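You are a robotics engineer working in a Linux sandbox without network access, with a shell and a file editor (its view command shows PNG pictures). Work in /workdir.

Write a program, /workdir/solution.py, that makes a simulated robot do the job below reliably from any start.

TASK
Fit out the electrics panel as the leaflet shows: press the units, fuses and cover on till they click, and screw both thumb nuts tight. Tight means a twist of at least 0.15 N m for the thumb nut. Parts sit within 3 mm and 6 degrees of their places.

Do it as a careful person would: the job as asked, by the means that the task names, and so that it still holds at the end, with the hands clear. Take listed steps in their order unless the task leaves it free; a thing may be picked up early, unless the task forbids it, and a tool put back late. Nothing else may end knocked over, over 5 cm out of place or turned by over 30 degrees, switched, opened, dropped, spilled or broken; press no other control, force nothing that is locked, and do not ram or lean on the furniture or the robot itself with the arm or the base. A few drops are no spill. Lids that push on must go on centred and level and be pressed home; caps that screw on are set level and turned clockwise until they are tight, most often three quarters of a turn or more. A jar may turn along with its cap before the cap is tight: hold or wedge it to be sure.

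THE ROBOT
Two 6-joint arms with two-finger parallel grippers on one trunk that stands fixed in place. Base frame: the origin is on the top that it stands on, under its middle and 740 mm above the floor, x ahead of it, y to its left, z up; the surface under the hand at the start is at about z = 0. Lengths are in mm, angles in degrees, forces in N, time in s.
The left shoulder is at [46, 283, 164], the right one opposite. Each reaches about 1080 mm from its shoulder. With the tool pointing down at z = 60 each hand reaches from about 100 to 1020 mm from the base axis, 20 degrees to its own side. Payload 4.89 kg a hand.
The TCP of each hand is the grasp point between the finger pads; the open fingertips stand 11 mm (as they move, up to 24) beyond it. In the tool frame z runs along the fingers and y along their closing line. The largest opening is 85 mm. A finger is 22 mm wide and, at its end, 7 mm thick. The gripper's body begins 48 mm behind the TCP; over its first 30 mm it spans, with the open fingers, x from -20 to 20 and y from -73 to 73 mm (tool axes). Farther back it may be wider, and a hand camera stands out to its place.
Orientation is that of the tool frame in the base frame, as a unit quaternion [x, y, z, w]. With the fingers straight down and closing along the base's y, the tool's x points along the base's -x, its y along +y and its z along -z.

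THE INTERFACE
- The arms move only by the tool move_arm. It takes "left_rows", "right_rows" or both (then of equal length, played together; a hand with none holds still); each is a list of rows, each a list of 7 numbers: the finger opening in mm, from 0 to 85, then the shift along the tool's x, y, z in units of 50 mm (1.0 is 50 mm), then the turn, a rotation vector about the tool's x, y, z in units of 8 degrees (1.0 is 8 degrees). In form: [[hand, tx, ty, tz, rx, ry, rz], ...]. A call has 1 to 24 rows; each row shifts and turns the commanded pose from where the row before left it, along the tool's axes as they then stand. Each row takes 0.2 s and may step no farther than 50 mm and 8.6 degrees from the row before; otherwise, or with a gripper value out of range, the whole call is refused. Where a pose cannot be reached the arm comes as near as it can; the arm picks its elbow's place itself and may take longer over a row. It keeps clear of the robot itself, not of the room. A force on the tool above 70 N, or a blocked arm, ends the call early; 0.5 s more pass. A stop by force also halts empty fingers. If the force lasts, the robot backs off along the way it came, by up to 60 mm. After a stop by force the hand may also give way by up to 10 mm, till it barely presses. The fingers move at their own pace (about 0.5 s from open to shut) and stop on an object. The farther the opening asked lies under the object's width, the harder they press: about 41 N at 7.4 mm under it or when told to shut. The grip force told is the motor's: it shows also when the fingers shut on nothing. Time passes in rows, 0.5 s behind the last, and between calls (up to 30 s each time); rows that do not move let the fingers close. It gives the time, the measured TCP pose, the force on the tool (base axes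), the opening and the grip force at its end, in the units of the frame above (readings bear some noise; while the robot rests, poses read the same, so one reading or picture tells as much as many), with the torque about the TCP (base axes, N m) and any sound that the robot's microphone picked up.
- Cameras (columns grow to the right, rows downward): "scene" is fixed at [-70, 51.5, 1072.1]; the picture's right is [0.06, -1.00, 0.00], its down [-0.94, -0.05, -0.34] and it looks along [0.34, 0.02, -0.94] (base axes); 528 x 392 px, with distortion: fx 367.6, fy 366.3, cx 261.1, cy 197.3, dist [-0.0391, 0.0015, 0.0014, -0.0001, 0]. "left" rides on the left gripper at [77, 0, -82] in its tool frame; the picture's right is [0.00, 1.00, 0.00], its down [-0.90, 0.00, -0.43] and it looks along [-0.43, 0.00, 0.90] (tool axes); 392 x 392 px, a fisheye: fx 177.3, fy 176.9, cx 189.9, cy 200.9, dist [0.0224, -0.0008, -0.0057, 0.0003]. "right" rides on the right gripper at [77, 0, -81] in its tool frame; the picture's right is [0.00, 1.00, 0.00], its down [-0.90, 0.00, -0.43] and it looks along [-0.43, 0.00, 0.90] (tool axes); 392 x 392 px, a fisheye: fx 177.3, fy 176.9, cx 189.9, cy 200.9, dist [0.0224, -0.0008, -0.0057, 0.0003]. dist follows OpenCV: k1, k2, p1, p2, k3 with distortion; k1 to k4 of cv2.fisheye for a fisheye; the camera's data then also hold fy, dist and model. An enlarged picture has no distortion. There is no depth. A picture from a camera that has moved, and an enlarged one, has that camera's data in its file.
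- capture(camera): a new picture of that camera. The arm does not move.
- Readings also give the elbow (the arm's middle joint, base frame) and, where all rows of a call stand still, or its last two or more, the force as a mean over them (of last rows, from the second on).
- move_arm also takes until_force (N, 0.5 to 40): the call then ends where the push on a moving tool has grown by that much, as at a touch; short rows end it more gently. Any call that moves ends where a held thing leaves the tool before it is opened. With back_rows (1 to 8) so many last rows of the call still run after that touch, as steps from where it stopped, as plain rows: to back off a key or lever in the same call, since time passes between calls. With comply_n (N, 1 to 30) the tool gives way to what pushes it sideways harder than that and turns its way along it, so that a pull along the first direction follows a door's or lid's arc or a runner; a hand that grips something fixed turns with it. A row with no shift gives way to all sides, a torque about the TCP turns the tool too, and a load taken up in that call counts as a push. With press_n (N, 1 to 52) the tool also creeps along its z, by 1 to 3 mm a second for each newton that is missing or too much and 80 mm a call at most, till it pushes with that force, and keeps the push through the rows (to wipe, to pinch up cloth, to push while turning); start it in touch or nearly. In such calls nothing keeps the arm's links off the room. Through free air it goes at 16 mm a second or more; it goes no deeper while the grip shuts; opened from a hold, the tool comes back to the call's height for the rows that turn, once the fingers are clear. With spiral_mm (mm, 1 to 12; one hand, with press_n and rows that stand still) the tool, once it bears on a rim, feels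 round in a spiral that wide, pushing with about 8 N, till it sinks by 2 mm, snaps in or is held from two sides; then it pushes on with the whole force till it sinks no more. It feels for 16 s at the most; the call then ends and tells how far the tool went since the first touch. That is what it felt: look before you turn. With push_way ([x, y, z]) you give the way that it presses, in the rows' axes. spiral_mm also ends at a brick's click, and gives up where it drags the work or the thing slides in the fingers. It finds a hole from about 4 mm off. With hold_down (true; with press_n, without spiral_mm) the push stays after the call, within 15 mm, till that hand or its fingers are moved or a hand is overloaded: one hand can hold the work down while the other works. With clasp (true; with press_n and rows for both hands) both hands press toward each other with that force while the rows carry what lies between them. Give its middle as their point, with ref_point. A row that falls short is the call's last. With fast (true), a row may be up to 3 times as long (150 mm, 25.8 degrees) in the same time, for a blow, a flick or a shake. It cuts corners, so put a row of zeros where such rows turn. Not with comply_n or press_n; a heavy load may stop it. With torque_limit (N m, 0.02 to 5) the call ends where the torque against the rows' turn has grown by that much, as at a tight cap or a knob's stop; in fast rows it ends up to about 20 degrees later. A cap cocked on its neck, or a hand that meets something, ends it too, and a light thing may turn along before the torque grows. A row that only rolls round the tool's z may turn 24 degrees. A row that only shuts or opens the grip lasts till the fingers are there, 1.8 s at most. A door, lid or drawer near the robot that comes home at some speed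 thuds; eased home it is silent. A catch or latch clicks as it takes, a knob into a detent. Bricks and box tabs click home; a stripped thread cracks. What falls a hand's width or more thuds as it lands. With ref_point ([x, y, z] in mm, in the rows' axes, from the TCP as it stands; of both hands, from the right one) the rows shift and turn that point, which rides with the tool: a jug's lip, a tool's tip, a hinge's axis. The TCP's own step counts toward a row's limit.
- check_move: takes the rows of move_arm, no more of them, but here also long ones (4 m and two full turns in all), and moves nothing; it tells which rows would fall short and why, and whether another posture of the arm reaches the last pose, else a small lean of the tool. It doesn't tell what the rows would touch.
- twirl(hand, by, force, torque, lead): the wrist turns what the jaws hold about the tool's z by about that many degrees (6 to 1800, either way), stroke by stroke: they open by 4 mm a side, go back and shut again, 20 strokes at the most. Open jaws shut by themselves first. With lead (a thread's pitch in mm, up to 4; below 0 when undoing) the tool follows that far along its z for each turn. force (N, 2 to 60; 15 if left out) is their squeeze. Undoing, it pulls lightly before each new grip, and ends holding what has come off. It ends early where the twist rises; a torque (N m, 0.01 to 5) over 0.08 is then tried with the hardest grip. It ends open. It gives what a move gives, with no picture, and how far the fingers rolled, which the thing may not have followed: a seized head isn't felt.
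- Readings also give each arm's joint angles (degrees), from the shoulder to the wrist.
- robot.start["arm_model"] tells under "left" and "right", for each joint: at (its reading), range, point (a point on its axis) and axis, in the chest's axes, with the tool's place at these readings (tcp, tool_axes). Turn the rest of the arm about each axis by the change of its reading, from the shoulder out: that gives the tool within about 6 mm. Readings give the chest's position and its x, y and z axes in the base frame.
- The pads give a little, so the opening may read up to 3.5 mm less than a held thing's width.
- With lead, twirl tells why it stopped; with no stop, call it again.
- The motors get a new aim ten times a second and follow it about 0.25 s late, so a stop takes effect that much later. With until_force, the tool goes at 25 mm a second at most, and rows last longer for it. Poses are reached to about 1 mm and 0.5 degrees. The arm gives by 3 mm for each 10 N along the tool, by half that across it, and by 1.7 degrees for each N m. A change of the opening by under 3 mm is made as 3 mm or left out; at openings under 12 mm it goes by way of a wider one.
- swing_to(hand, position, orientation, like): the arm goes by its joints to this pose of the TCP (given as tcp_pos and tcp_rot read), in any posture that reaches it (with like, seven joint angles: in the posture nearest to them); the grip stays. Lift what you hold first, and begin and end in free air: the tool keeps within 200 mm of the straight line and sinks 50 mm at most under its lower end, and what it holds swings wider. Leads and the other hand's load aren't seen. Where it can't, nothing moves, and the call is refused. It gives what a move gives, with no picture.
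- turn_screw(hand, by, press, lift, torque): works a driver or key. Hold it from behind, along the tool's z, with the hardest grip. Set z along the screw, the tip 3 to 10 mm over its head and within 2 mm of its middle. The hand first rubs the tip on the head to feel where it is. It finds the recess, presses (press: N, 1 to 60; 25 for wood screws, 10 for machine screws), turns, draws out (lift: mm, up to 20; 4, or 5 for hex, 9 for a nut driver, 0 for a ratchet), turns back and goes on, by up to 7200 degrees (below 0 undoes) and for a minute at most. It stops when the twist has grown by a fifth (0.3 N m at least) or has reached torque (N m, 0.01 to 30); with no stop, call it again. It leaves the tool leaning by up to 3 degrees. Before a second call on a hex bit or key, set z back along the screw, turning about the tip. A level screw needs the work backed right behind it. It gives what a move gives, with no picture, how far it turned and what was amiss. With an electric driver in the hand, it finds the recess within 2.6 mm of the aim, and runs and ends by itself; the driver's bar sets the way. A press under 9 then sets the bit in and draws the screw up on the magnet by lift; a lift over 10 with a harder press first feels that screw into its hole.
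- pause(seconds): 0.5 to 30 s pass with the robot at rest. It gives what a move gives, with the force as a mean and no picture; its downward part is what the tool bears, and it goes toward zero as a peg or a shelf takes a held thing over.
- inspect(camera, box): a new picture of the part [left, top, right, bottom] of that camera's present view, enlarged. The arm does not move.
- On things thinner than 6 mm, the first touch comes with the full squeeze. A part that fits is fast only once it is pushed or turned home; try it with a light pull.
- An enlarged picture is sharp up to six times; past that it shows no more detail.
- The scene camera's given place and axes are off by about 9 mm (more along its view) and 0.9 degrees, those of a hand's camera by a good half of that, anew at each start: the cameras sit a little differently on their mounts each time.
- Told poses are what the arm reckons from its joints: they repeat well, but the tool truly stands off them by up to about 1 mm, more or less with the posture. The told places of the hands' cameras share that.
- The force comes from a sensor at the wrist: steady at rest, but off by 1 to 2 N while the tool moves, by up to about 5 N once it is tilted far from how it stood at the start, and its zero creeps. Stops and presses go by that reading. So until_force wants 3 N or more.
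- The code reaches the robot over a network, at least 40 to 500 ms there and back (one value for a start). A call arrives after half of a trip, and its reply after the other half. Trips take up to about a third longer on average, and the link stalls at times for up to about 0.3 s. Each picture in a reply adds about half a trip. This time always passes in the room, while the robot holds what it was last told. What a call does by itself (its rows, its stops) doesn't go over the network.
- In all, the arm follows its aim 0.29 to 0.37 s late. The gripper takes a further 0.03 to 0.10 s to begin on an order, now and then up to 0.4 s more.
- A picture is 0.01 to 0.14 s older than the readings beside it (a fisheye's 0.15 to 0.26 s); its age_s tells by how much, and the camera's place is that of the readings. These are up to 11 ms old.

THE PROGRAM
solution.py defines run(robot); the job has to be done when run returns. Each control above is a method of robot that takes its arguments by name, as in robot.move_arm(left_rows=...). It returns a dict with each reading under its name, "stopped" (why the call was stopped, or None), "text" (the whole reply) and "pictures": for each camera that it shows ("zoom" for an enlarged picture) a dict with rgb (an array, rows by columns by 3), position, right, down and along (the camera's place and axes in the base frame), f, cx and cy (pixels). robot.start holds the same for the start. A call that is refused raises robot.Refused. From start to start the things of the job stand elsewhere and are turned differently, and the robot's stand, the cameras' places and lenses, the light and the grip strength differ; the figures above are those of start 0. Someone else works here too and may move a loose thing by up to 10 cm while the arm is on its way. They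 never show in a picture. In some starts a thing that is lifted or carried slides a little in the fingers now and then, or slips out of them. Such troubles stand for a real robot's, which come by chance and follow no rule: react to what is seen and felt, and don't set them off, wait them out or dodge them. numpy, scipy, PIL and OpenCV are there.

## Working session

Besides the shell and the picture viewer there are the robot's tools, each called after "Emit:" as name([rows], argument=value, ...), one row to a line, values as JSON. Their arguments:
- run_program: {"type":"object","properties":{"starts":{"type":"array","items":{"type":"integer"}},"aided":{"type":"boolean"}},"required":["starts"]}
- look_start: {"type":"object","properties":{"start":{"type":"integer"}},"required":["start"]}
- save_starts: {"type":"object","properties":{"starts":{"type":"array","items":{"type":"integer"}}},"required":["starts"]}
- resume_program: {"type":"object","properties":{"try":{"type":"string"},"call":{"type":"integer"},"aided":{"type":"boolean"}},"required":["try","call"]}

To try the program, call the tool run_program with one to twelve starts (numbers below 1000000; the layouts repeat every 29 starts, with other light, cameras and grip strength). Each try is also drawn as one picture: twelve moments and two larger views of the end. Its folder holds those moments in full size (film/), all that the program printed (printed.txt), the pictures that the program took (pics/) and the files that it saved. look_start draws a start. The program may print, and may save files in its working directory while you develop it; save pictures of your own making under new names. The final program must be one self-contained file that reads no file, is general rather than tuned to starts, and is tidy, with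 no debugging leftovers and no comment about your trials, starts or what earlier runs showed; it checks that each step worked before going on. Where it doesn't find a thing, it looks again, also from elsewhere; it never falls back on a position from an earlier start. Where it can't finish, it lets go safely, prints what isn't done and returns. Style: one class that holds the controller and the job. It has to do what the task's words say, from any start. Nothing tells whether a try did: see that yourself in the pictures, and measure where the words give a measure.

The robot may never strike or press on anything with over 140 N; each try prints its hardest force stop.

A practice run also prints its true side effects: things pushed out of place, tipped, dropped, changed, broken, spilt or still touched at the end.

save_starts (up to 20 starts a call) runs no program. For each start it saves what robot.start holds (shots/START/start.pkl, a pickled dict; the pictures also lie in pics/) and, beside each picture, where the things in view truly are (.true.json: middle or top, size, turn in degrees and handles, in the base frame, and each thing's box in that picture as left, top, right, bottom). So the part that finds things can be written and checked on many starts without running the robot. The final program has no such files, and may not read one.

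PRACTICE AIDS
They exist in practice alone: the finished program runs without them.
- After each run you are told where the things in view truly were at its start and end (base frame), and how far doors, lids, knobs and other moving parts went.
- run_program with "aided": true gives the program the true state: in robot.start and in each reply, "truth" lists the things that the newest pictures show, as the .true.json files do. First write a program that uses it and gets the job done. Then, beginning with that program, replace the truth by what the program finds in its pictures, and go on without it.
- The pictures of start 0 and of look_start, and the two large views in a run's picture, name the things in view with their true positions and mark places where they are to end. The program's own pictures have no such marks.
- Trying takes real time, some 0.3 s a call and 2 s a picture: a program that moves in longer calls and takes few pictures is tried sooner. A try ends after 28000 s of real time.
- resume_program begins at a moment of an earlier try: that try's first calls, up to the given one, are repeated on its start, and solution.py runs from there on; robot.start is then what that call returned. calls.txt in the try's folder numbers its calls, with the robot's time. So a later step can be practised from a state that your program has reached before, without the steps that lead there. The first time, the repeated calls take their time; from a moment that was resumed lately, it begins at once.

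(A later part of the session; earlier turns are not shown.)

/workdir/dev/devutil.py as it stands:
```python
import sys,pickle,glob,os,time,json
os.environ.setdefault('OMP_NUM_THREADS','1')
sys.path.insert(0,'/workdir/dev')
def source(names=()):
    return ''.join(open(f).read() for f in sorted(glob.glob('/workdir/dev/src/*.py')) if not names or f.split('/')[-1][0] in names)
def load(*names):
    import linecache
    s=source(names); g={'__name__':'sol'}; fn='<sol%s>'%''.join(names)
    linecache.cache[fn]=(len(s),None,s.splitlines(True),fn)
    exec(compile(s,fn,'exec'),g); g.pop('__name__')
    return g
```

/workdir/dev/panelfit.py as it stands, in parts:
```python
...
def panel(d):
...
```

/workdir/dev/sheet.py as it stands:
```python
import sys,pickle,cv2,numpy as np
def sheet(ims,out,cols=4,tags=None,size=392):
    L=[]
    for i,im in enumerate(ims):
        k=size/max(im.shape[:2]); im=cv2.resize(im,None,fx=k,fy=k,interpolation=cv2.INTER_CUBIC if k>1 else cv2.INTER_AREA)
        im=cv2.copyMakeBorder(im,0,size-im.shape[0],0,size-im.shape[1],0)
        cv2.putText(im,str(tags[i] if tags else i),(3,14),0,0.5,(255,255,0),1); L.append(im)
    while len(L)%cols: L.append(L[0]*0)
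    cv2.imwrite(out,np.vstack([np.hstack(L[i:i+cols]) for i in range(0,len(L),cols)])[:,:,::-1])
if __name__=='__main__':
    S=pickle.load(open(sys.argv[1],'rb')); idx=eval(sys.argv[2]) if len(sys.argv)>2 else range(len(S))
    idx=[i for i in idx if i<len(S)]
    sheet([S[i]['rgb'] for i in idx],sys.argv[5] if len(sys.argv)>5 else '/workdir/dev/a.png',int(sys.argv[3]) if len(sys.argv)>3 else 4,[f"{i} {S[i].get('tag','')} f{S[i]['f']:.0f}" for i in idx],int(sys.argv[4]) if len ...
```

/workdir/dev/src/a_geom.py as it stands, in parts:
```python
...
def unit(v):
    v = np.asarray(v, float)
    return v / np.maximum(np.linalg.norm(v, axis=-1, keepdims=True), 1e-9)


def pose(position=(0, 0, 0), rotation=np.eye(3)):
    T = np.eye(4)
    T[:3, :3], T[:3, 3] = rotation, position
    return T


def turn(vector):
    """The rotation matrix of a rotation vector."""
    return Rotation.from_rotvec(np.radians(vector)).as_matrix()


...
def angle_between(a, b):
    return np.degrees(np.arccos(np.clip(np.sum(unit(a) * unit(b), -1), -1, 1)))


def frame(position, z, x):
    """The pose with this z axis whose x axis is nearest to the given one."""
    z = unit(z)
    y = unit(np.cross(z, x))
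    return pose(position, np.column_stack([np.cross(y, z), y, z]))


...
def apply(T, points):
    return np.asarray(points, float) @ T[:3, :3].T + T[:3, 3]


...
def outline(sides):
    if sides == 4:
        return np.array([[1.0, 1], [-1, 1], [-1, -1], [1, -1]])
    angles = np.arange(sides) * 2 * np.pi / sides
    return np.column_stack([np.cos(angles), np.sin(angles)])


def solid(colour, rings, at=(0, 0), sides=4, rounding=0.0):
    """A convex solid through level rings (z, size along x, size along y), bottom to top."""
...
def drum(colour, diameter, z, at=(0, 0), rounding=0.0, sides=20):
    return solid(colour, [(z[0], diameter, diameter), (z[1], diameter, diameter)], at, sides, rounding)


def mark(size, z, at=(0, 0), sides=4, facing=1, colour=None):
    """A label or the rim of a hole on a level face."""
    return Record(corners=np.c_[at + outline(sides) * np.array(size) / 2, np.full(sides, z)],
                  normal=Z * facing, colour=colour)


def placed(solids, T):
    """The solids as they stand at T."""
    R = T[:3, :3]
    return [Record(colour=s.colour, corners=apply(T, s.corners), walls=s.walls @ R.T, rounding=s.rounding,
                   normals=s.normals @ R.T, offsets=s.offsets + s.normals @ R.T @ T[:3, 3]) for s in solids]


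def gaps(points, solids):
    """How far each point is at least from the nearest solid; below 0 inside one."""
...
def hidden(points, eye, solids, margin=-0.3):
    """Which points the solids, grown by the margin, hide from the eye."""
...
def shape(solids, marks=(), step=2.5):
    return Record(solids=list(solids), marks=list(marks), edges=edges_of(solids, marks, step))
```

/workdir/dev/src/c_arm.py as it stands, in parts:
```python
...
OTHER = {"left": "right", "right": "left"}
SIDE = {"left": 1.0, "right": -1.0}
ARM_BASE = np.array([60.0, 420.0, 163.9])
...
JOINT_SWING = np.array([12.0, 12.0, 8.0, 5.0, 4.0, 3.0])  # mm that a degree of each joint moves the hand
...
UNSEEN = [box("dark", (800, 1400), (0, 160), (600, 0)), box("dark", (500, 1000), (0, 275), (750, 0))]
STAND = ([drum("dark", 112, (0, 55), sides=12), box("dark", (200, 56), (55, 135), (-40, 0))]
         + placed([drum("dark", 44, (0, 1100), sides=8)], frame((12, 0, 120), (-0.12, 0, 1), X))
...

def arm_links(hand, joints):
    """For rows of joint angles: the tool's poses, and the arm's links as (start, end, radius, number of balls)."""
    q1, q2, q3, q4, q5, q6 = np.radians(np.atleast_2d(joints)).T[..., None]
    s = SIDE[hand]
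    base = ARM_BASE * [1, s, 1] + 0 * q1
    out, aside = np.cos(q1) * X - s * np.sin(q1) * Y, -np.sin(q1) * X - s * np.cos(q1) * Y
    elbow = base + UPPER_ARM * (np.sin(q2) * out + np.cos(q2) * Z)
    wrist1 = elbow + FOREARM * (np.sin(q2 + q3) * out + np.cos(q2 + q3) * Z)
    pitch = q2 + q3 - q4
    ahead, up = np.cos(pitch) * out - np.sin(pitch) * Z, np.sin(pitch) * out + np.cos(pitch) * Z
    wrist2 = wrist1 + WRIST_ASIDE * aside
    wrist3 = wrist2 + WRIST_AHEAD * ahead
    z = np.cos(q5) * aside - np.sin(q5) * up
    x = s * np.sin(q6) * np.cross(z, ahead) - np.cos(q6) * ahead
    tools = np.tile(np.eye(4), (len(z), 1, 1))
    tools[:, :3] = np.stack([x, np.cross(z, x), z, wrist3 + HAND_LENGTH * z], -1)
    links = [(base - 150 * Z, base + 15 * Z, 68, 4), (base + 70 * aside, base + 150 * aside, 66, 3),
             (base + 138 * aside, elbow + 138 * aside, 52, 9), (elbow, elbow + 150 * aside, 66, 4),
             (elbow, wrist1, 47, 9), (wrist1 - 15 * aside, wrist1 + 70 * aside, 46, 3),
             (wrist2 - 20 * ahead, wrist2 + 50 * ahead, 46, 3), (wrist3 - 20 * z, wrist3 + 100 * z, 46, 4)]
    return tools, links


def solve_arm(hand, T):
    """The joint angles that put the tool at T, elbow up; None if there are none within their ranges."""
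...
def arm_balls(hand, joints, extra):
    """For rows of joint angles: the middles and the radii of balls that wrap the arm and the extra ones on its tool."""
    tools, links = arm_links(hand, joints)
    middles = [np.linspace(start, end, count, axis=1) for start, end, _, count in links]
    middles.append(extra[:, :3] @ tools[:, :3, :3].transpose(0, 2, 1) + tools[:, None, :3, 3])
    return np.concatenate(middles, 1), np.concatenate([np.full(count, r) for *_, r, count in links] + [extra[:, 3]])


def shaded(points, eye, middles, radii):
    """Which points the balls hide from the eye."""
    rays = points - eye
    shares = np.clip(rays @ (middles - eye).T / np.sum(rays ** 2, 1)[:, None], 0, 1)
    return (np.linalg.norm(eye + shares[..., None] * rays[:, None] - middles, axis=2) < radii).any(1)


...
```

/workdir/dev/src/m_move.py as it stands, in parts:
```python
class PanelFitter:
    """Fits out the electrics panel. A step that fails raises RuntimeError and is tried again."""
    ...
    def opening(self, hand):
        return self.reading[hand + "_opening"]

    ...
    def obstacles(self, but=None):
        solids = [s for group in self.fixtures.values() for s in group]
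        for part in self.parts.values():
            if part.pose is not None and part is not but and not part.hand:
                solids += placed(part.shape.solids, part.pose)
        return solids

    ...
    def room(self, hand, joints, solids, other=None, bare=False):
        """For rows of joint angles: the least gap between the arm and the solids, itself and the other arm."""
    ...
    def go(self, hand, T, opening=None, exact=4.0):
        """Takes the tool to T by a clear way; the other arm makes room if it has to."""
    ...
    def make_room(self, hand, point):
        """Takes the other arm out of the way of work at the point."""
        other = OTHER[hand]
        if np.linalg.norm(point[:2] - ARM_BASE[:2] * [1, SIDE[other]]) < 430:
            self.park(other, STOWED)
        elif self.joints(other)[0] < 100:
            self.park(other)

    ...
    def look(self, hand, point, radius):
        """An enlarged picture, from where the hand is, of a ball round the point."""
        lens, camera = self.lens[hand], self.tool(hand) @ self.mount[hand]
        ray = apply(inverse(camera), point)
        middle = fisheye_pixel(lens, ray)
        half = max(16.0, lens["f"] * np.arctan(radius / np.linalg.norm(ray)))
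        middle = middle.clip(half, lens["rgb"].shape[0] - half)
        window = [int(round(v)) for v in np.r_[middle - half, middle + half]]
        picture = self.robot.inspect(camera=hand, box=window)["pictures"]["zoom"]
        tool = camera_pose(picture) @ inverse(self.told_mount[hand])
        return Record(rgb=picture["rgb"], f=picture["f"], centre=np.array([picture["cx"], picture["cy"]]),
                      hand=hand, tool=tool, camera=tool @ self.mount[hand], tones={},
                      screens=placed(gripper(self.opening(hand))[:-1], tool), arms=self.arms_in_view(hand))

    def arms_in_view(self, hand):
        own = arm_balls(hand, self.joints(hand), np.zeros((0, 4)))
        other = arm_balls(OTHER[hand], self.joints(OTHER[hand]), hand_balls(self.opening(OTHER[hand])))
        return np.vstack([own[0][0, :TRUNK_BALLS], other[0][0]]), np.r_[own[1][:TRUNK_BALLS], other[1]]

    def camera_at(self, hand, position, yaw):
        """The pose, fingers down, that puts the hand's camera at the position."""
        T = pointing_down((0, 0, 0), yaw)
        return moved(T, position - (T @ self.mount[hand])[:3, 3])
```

View /workdir/dev/a.png

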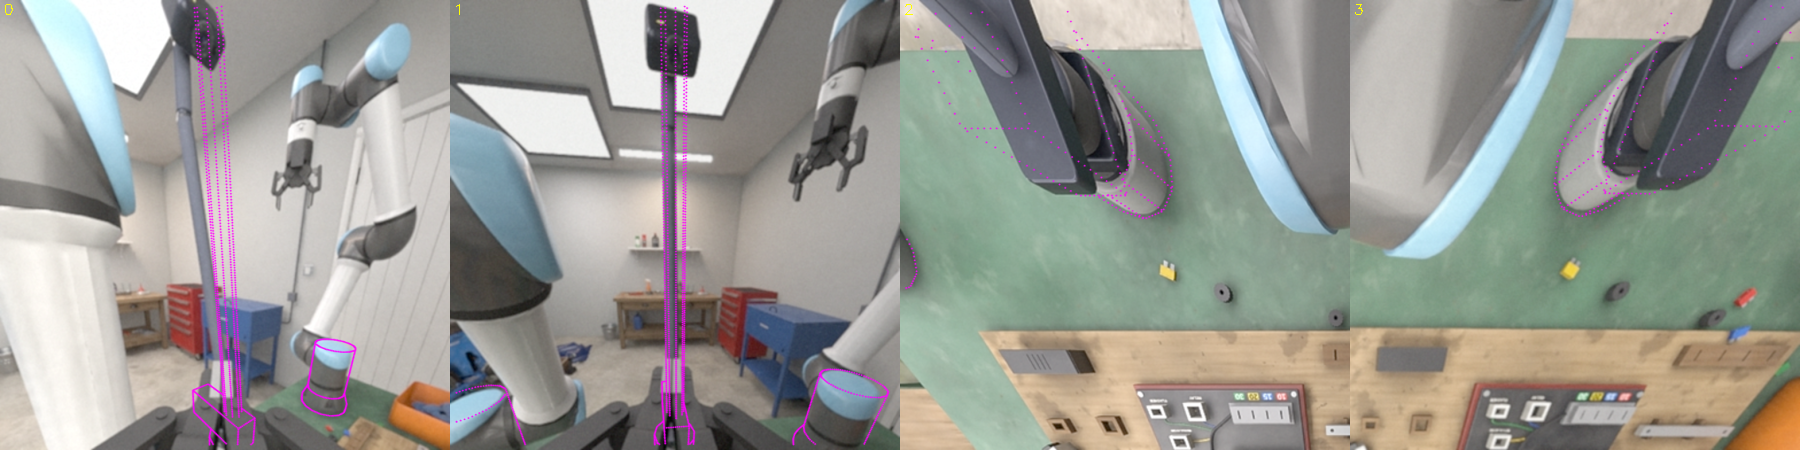

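```bash
cd /workdir; cat > dev/t_tri.py <<'E'
from devutil import *
globals().update(load())
np.set_printoptions(suppress=True,precision=0,linewidth=200)
V=pickle.load(open('/workdir/runs/011_start0/views.pkl','rb'))+[pickle.load(open('/workdir/runs/010_start0/views.pkl','rb'))[i] for i in(5,11)]
he={'right':np.array([1.31,3.52,-10.27,-.51,.11,-.45]),'left':np.array([-5.54,1.04,-7.73,.09,-.09,-.1])}
for v in V: x=he[v.hand]; v.camera=v.camera@pose(x[:3],turn(x[3:]))
def ray(i,u,w): v=V[i]; return v.camera[:3,3],unit(v.camera[:3,:3]@np.r_[(np.array([u-450*i,w])*392/450-v.centre)/v.f,1])
for p in[(215,335),(207,280),(197,225),(184,115),(180,60),(200,35)]:
    o,d=ray(0,*p); print(o-d*o[1]/d[1])
def tri(*rs):
    A=sum(np.eye(3)-np.outer(d,d) for o,d in rs); return np.linalg.solve(A,sum((np.eye(3)-np.outer(d,d))@o for o,d in rs))
print(tri(ray(2,1033,180),ray(3,1657,178)),tri(ray(2,1085,178),ray(3,1706,182)),tri(ray(2,1012,72),ray(3,1733,62)))
E
python3 dev/t_tri.py
```

```text
[-62.   0. 322.]
[-93.   0. 452.]
[-129.    0.  571.]
[-166.    0.  777.]
[-172.    0.  861.]
[-101.    0.  856.]
[ 73. -22. 104.] [ 73.  29. 103.] [  8.  -1. 102.]
```

```bash
cd /workdir; python3 - <<'E'
s=open('dev/src/c_arm.py').read()
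a=s.index('STAND = ('); b=s.index('def arm_links')
s=s[:a]+'''STAND = ([drum("dark", 112, (0, 60), sides=12), drum("dark", 90, (60, 85), sides=12),
          box("dark", (224, 56), (82, 105), (-38, 0)), box("dark", (170, 140), (780, 950), (-120, 0))]
         + placed([drum("dark", 40, (0, 760), sides=8)], frame((8, 0, 100), (-0.28, 0, 1), X))
         + [solid("dark", rings, ARM_BASE[:2] * [1, s], 16) for s in (1, -1)
            for rings in ([(0, 154, 154), (20, 154, 154), (60, 124, 124)], [(0, 124, 124), (235, 124, 124)])])


'''+s[b:]
open('dev/src/c_arm.py','w').write(s)
E
cat > dev/src/d_things.py <<'E'


# ----------------------------------------------------------------------------
# The things of the job. The panel's frame lies on the table under its middle,
# x toward the leaflet. A part's frame has z up and x across as it is fitted.
# ----------------------------------------------------------------------------

BOARD_TOP, PANEL_TOP, SOCKET_TOP, BLOCK_TOP, TRAY_TOP, STUD_TOP = 12.0, 32.0, 44.0, 46.0, 54.0, 140.0
SOCKETS = {"ignition unit": ((58, -85), (14.2, 30.2)), "regulator": ((4, -85), (16.2, 20.2)),
           "flasher": ((-52, -105), (11.2, 16.2)), "relay": ((-52, -40), (20.2, 20.2))}
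SLOTS = {"red": (-48, 108), "blue": (-48, 84), "yellow": (-48, 60), "green": (-48, 36)}
BLOCK, TRAY = (-48, 72), (50, 56.6)
STUDS = [(50, 56.6 + 72.7), (50, 56.6 - 72.7)]

PANEL = shape(
    [box("white", np.add(hole, 10.2), (PANEL_TOP, SOCKET_TOP), at) for at, hole in SOCKETS.values()]
    + [box("grey", (28, 98.2), (37.5, BLOCK_TOP), BLOCK), box("grey", (38, 108), (PANEL_TOP, 37.5), BLOCK),
       box("dark", (54.2, 124.4), (PANEL_TOP, TRAY_TOP), TRAY)]
    + [drum("grey", 6.2, (PANEL_TOP + 12, STUD_TOP), at, sides=16) for at in STUDS],
    [mark(hole, SOCKET_TOP, at, colour="dark") for at, hole in SOCKETS.values()]
    + [mark((14.8, 2.2), BLOCK_TOP, at, colour="dark") for at in SLOTS.values()]
    + [mark((11.5, 17.5), PANEL_TOP, (-76, at[1]), colour=colour) for colour, at in SLOTS.items()]
    + [mark((9.6, 9.6), 33.7, (x, y), 12, colour="grey") for x in (80, -80) for y in (130, -130)])
BOARD = ([box("dark", (190, 290), (BOARD_TOP, PANEL_TOP)), box("wood", (310, 740), (0, BOARD_TOP), (-20, 0)),
          box("wood", (32, 160), (BOARD_TOP, 20), (-140, 262))]
         + [box("wood", (44, 10), (BOARD_TOP, 22), (-15, y)) for y in (222, 302)]
         + [box("wood", np.add(SOCKETS[name][1], 14), (BOARD_TOP, 22), at) for name, at in
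            zip(SOCKETS, [(75, -225), (75, -320), (-20, -320), (-20, -225)])])
LEAFLET = placed([box("white", (322, 420), (-4, 0), (161, 0))], pose((0, 0, 4), turn(Y * -54)))
BASKET = [solid("orange", [(0, 280, 210), (85, 300, 230)])]
E
cat > dev/src/n_look.py <<'E'

    def vantages(self, hand, point, radius, count):
        """Tool poses from which the hand's camera sees a ball round the point from different sides."""
        options = []
        for yaw, bearing, slant, farther in itertools.product(range(0, 360, 30), (0, -55, 55, -110, 110), (28, 12), (0, 80)):
            way = turn(Z * (yaw + bearing)) @ turn(Y * -slant) @ Z
            T = self.camera_at(hand, point + (185 + radius + farther) * way, yaw)
            q = solve_arm(hand, T)
            if q is not None:
                options.append((T, q, way, slant / 4 - farther / 10))
        if not options:
            return []
        poses, joints, ways, merits = (np.array(column) for column in zip(*options))
        solids = self.obstacles()
        merits[self.room(hand, joints, solids, self.joints(OTHER[hand])) < 24] = -np.inf
        ring = point + np.c_[outline(6) * radius * 0.6, np.full(6, 5)]
        tall = [s for s in solids if s.corners[..., 2].max() > 60 and gaps(point, [s]) > 0]
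        chosen, last, spread = [], self.joints(hand), np.full(len(poses), 42.0)
        while len(chosen) < count:
            worth = merits + spread - np.abs((joints - last) * JOINT_SWING).max(1) / (30 if chosen else 60)
            best = worth.argmax()
            if worth[best] < -60:
                break
            eye = (poses[best] @ self.mount[hand])[:3, 3]
            merits[best] = -np.inf
            if np.mean(hidden(ring, eye, tall) | shaded(ring, eye, *self.arms_in_view(hand, joints[best]))) < 0.3:
                chosen.append(poses[best])
                last, spread = joints[best], np.minimum(spread, angle_between(ways, ways[best]))
        return chosen

    def survey(self, stations):
        """Pictures of the table from above: each station is a hand, its camera's place and the spots to look at."""
        views = []
        for hand, place, spots in stations:
            self.make_room(hand, np.array(place))
            self.go(hand, self.camera_at(hand, np.array([*place, 400.0]), 0), 85, exact=1.9)
            views += [self.look(hand, np.array([*spot, 0.0]), 175) for spot in spots]
        return views

    def panel_views(self, hand, panel):
        """Pairs of pictures of the panel, with the hand turned differently for each."""
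        self.make_room(hand, panel[:3, 3])
        pairs = []
        for yaw in (-75, 10, 95):
            turned = yaw * -SIDE[hand]
            place = apply(panel, (-10, 0, 300)) + turn(Z * turned) @ X * -45
            self.go(hand, self.camera_at(hand, place, turned), 85, exact=1.9)
            pairs.append([self.look(hand, apply(panel, spot), 95) for spot in ((0, -80, 40), (-10, 72, 40))])
        return pairs
E
python3 - <<'E'
s=open('/workdir/dev/src/m_move.py').read()
s=s.replace("arms=self.arms_in_view(hand))","arms=self.arms_in_view(hand, self.joints(hand)))").replace("def arms_in_view(self, hand):","def arms_in_view(self, hand, joints):").replace("own = arm_balls(hand, self.joints(hand), np.zeros((0, 4)))","own = arm_balls(hand, joints, np.zeros((0, 4)))")
open('/workdir/dev/src/m_move.py','w').write(s)
s=open('/workdir/dev/src/d_things.py').read()
s+='''
FIRST_SURVEY = [("left", (450, 330), [(490, 380), (470, 150), (250, 370)]), ("left", (450, 100), [(490, 270), (470, -50)]),
                ("right", (450, -400), [(490, -470), (490, -230), (270, -380)]),
                ("right", (450, -170), [(490, -340), (470, 0), (250, -150)]),
                ("right", (200, -100), [(200, -260), (200, 60)]), ("right", (210, 170), [(200, 10), (210, 340)])]
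'''
open('/workdir/dev/src/d_things.py','w').write(s)
E
cat >> dev/devutil.py <<'E'
def start_number(): return int(os.getcwd().split('start')[-1].split('_')[0])
def truth_of(n):
    T={}
    for c in ['scene','left','right']:
        for t in json.load(open(f'/workdir/shots/{n%29}/pics/000_{c}.true.json'))['things']:
            if 'centre' in t: T[(t['name'],tuple(t['centre']))]=t
    return list(T.values())
class Spy:
    """wraps the robot and keeps the newest truth"""
    def __init__(s,robot): s.r=robot; s.start=robot.start; s.Refused=robot.Refused; s.truth=None; s.calls=0
    def __getattr__(s,k):
        f=getattr(s.r,k)
        def g(**a):
            r=f(**a); s.calls+=1
            if r.get('truth'): s.truth=r['truth']
            return r
        return g
E
cat > solution.py <<'E'
import sys,re
sys.path.insert(0,'/workdir/dev')
from devutil import *
globals().update(load())
np.set_printoptions(suppress=True,precision=1,linewidth=200)
class Dev(PanelFitter):
    def look(s,*a):
        v=PanelFitter.look(s,*a); v.truth=s.robot.truth; v.opening=s.opening(a[0]); v.clock=s.reading['clock']; return v
def run(robot):
    j=Dev(Spy(robot)); t0=time.time(); D={'told':j.told_mount,'start':start_number(),'close':[]}
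    D['survey']=j.survey(FIRST_SURVEY)
    T={}
    for t in truth_of(D['start'])+[t for v in D['survey'] for t in (v.truth['things'] if isinstance(v.truth,dict) else v.truth)]:
        if 'centre' in t: T[t['name'] if 'nut' not in t['name'] else ('nut',*np.round(np.array(t['centre'][:2])/4))]=t
    D['truth']=list(T.values())
    P=pose((*T['electrics panel']['centre'][:2],0)); L=T['electrics leaflet']
    j.fixtures['unseen']=[]; j.fixtures['panel']=placed(PANEL.solids+BOARD,P); j.fixtures['leaf']=placed(LEAFLET,pose((L['centre'][0]-97,L['centre'][1],0)))
    b=T['bike battery']; j.fixtures['bat']=[box('dark',(120,120),(0,b['foot_top_z'][1]),b['centre'][:2])]
    j.fixtures['basket']=[box('orange',(320,250),(0,140),(407,P[1,3]+530))]
    D['cal']={h:j.panel_views(h,P) for h in('right','left')}
    print('cal',j.reading['clock'],time.time()-t0)
    todo=[]
    for t in T.values():
        if t['name'].split()[0] in('electrics','orange') or 'shirt' in t['name']: continue
        p=np.array(t['centre']); h='left' if p[1]>P[1,3] else 'right'
        if np.linalg.norm(p[:2]-ARM_BASE[:2]*[1,SIDE[h]])<260: h=OTHER[h]
        todo.append((h,p[1]*-SIDE[h]*(1 if h=='left' else -1),t))
    for h,_,t in sorted(todo,key=lambda a:a[:2]):
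        p=np.array(t['centre']); r=np.linalg.norm(t['size'])/2; V=[]
        try:
            j.make_room(h,p); t1=time.time(); poses=j.vantages(h,p,r,3); t1=time.time()-t1
            for T_ in poses:
                j.go(h,T_,85,exact=1.9); V.append(j.look(h,p,r*1.15+14))
        except RuntimeError as e: print('ERR',e)
        D['close'].append((t,V)); print(t['name'],p,h,len(V),round(t1,2),j.reading['clock'],round(time.time()-t0))
    os.makedirs('/workdir/data',exist_ok=True); pickle.dump(D,open('/workdir/data/%d.pkl'%D['start'],'wb'))
E
```

```text
(no output)
```

Emit:
run_program(starts=[0,14], aided=true)

```text
start 0: the program ran to its end; ended at 187 s after 124 calls; force stops 0; side effects: none; picture: runs/012_start0/film.png
truly, at the start (base frame, mm): bike battery middle [459.0, 393.0, 58.0], turned -16.0 degrees; battery clamp bar middle [348.0, 317.0, 26.0], turned -90.0 degrees; thumb nut middle [171.0, 259.0, 7.0], turned 170.0 degrees; thumb nut middle [139.0, 91.0, 7.0], turned 59.0 degrees; red blade fuse middle [145.0, 300.0, 3.0], turned 61.0 degrees; blue blade fuse middle [194.0, 308.0, 15.0], turned 20.0 degrees; yellow blade fuse middle [110.0, 14.0, 3.0], turned 157.0 degrees; green blade fuse middle [241.0, 440.0, 3.0], turned -130.0 degrees; fuse cover middle [233.0, -210.0, 25.0], turned -90.0 degrees; ignition unit middle [448.0, -215.0, 38.0], turned 41.0 degrees; finned regulator middle [399.0, -291.0, 25.0], turned 117.0 degrees; starter relay middle [463.0, -129.0, 26.0], turned -142.0 degrees; flasher can middle [463.0, -339.0, 22.0], turned -75.0 degrees; electrics leaflet middle [617.0, 52.0, 133.0], turned -88.0 degrees; electrics panel middle [363.0, 55.0, 76.0], turned -90.0 degrees; electrics board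 middle [343.0, 55.0, 11.0], turned -90.0 degrees
truly, at the end (base frame, mm): bike battery middle [459.0, 393.0, 58.0], turned -16.0 degrees; battery clamp bar middle [348.0, 317.0, 26.0], turned -90.0 degrees; thumb nut middle [171.0, 259.0, 7.0], turned 170.0 degrees; thumb nut middle [139.0, 91.0, 7.0], turned 59.0 degrees; red blade fuse middle [145.0, 300.0, 3.0], turned 61.0 degrees; blue blade fuse middle [194.0, 308.0, 15.0], turned 20.0 degrees; yellow blade fuse middle [110.0, 14.0, 3.0], turned 157.0 degrees; green blade fuse middle [241.0, 440.0, 3.0], turned -130.0 degrees; fuse cover middle [233.0, -210.0, 25.0], turned -90.0 degrees; ignition unit middle [448.0, -215.0, 38.0], turned 41.0 degrees; finned regulator middle [399.0, -291.0, 25.0], turned 117.0 degrees; starter relay middle [463.0, -129.0, 26.0], turned -142.0 degrees; flasher can middle [463.0, -339.0, 22.0], turned -75.0 degrees; electrics panel middle [363.0, 55.0, 76.0], turned -90.0 degrees; electrics board middle [343.0, 55.0, 11.0], turned -90.0 degrees; electrics leaflet middle [617.0, 52.0, 133.0], turned -88.0 degrees
cal 65.9 40.29781532287598
bike battery [459. 393.  58.] left 3 0.23 78.2 48
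battery clamp bar [348. 317.  26.] left 3 0.14 87.4 54
thumb nut [139.  91.   7.] left 3 0.16 97.7 61
green blade fuse [241. 440.   3.] right 3 0.13 114.9 71
blue blade fuse [194. 308.  15.] right 3 0.2 123.0 77
red blade fuse [145. 300.   3.] right 3 0.14 130.2 82
thumb nut [171. 259.   7.] right 3 0.11 138.8 88
yellow blade fuse [110.  14.   3.] right 3 0.18 146.7 94
starter relay [ 463. -129.   26.] right 3 0.17 154.3 99
fuse cover [ 233. -210.   25.] right 3 0.12 163.2 105
ignition unit [ 448. -215.   38.] right 3 0.13 171.6 110
finned regulator [ 399. -291.   25.] right 3 0.11 179.1 115
flasher can [ 463. -339.   22.] right 3 0.12 186.7 120

start 14: the program ran to its end; ended at 231 s after 128 calls; force stops 0; side effects: none; picture: runs/012_start14/film.png
truly, at the start (base frame, mm): bike battery middle [441.0, 276.0, 58.0], turned 84.0 degrees; battery clamp bar middle [348.0, 217.0, 26.0], turned -90.0 degrees; thumb nut middle [217.0, 69.0, 19.0], turned 28.0 degrees; thumb nut middle [204.0, 335.0, 10.0], turned 19.0 degrees; red blade fuse middle [142.0, 293.0, 3.0], turned -151.0 degrees; blue blade fuse middle [158.0, 368.0, 3.0], turned 75.0 degrees; yellow blade fuse middle [221.0, -131.0, 15.0], turned 39.0 degrees; green blade fuse middle [131.0, 49.0, 3.0], turned 118.0 degrees; fuse cover middle [128.0, -201.0, 13.0], turned -54.0 degrees; ignition unit middle [481.0, -312.0, 24.0], turned 166.0 degrees; finned regulator middle [357.0, -435.0, 18.0], turned 170.0 degrees; starter relay middle [368.0, -302.0, 26.0], turned 7.0 degrees; flasher can middle [374.0, -368.0, 27.0], turned -103.0 degrees; electrics leaflet middle [633.0, 13.0, 133.0], turned -90.0 degrees; electrics panel middle [363.0, -45.0, 76.0], turned -90.0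 degrees; electrics board middle [343.0, -45.0, 11.0], turned -90.0 degrees
truly, at the end (base frame, mm): bike battery middle [441.0, 276.0, 58.0], turned 84.0 degrees; battery clamp bar middle [348.0, 217.0, 26.0], turned -90.0 degrees; thumb nut middle [217.0, 69.0, 19.0], turned 28.0 degrees; thumb nut middle [204.0, 335.0, 10.0], turned 19.0 degrees; red blade fuse middle [142.0, 293.0, 3.0], turned -151.0 degrees; blue blade fuse middle [158.0, 368.0, 3.0], turned 75.0 degrees; yellow blade fuse middle [221.0, -131.0, 15.0], turned 39.0 degrees; green blade fuse middle [131.0, 49.0, 3.0], turned 118.0 degrees; fuse cover middle [128.0, -201.0, 13.0], turned -54.0 degrees; ignition unit middle [481.0, -312.0, 24.0], turned 166.0 degrees; finned regulator middle [357.0, -435.0, 18.0], turned 170.0 degrees; starter relay middle [368.0, -302.0, 26.0], turned 7.0 degrees; flasher can middle [374.0, -368.0, 27.0], turned -103.0 degrees; electrics panel middle [363.0, -45.0, 76.0], turned -90.0 degrees; electrics board middle [343.0, -45.0, 11.0], turned -90.0 degrees
cal 73.0 41.9169180393219
bike battery [441. 276.  58.] left 3 0.21 87.4 51
battery clamp bar [348. 217.  26.] left 3 0.11 97.3 57
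thumb nut [217.  69.  19.] left 3 0.13 108.1 63
green blade fuse [131.  49.   3.] left 3 0.12 116.0 69
fuse cover [ 128. -201.   13.] left 3 0.17 131.1 79
blue blade fuse [158. 368.   3.] right 3 0.13 159.3 94
thumb nut [204. 335.  10.] right 3 0.11 169.7 101
red blade fuse [142. 293.   3.] right 3 0.15 177.1 106
yellow blade fuse [ 221. -131.   15.] right 3 0.11 188.5 112
starter relay [ 368. -302.   26.] right 3 0.12 199.6 120
ignition unit [ 481. -312.   24.] right 3 0.12 213.6 128
flasher can [ 374. -368.   27.] right 3 0.09 221.4 132
finned regulator [ 357. -435.   18.] right 3 0.1 230.6 139
```

```bash
cd /workdir; ls -la --time-style=full-iso runs/012_start0/solution.py runs/012_start14/solution.py data/*; python3 - <<'E'
import sys; sys.path.insert(0,'dev')
from devutil import *
from sheet import sheet
D=pickle.load(open('data/14.pkl','rb'))
V=[v for t,vs in D['close'] for v in vs]+[v for p in D['cal']['left'] for v in p]
sheet([v.rgb for v in V],'dev/a.png',9,['%s f%d'%(v.hand[0],v.f) for v in V],200)
print(V[-1].truth if len(str(V[-1].truth))<900 else str(V[-1].truth)[:900])
E
```

```text
-rw-r--r-- 1 agent agent 31366112 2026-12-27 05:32:29.405600243 +0000 data/0.pkl
-rw-r--r-- 1 agent agent 31367565 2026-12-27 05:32:48.245599397 +0000 data/14.pkl
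-rw-r--r-- 1 agent agent     2227 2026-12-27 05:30:28.562285127 +0000 runs/012_start0/solution.py
-rw-r--r-- 1 agent agent     2227 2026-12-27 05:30:28.704617123 +0000 runs/012_start14/solution.py
[{'name': 'bike battery', 'centre': [441.0, 276.0, 58.0], 'size': [113.0, 46.0, 91.0], 'yaw': 84.0, 'tilt': 0, 'foot_top_z': [12.0, 103.0]}, {'name': 'battery clamp bar', 'centre': [348.0, 217.0, 26.0], 'size': [164.0, 18.0, 8.0], 'yaw': -90.0, 'tilt': 0, 'foot_top_z': [22.0, 30.0]}, {'name': 'thumb nut', 'centre': [217.0, 69.0, 19.0], 'size': [23.0, 23.0, 14.0], 'yaw': 28.0, 'tilt': 0, 'foot_top_z': [12.0, 26.0]}, {'name': 'thumb nut', 'centre': [204.0, 335.0, 10.0], 'size': [23.0, 23.0, 14.0], 'yaw': 19.0, 'tilt': 31, 'foot_top_z': [-4.0, 23.0]}, {'name': 'red blade fuse', 'centre': [142.0, 293.0, 3.0], 'size': [6.0, 19.0, 19.0], 'yaw': -151.0, 'tilt': 87, 'foot_top_z': [-1.0, 7.0]}, {'name': 'blue blade fuse', 'centre': [158.0, 368.0, 3.0], 'size': [6.0, 19.0, 19.0], 'yaw': 75.0, 'tilt': 87, 'foot_top_z': [-1.0, 7.0]}, {'name': 'yellow blade fuse', 'centre': [221.0, -131.0, 15.0], 'si
```

View /workdir/dev/a.png

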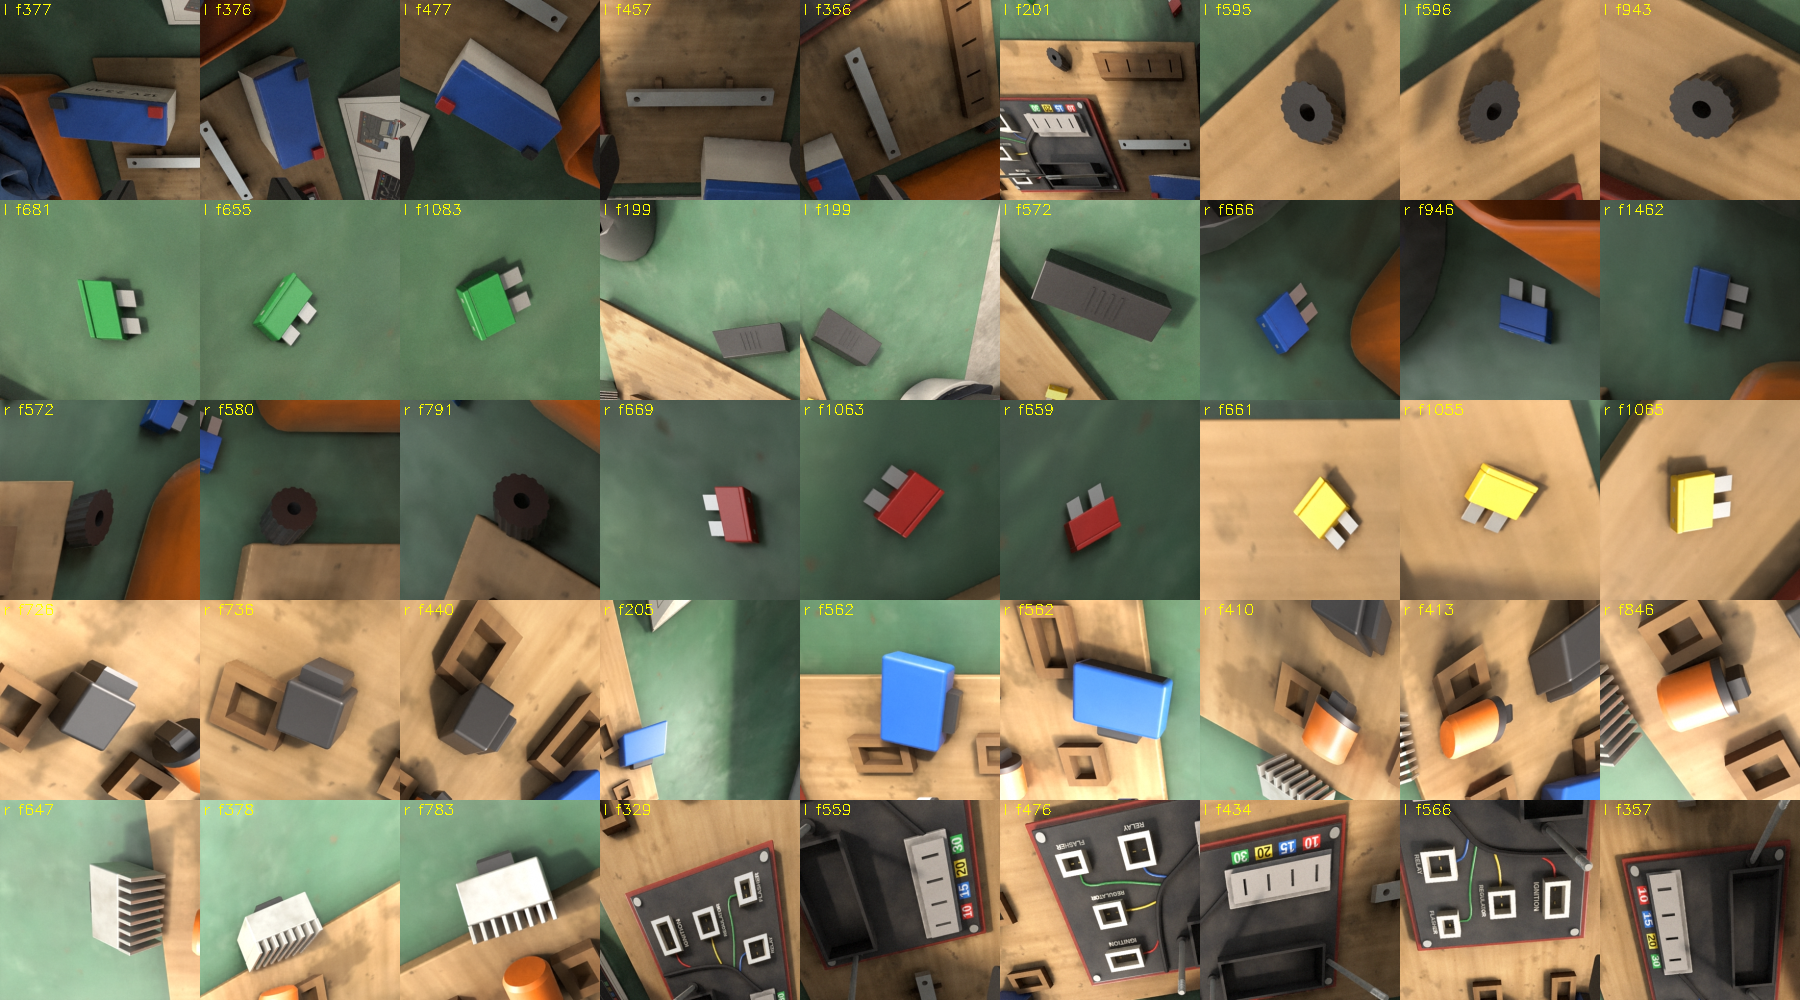

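```bash
cd /workdir; python3 - <<'E'
s=open('dev/src/n_look.py').read()
s=s.replace("(0, -55, 55, -110, 110), (28, 12), (0, 80)):","(0, -50, 50, -95, 95), (28, 12), (0, 80)):")
s=s.replace('''                options.append((T, q, way, slant / 4 - farther / 10))''','''                aside = angle_between(-way, (T @ self.mount[hand])[:3, 2]) + radius / 3
                options.append((T, q, way, slant / 4 - farther / 10 - 2 * max(aside - 45, 0)))''')
open('dev/src/n_look.py','w').write(s)
s=open('solution.py').read()
s=s.replace("print('cal',j.reading['clock'],time.time()-t0)","pass").replace("print(t['name'],p,h,len(V),round(t1,2),j.reading['clock'],round(time.time()-t0))","len(V)<3 and print(t['name'],len(V))")
open('solution.py','w').write(s)
E
cp solution.py dev/gather.py; df -h /workdir | tail -1; free -m | head -2
```

```text
/dev/vda        252G  1.7G   80G   3% /
               total        used        free      shared  buff/cache   available
Mem:            3984         278        3616          13         309        3706
```

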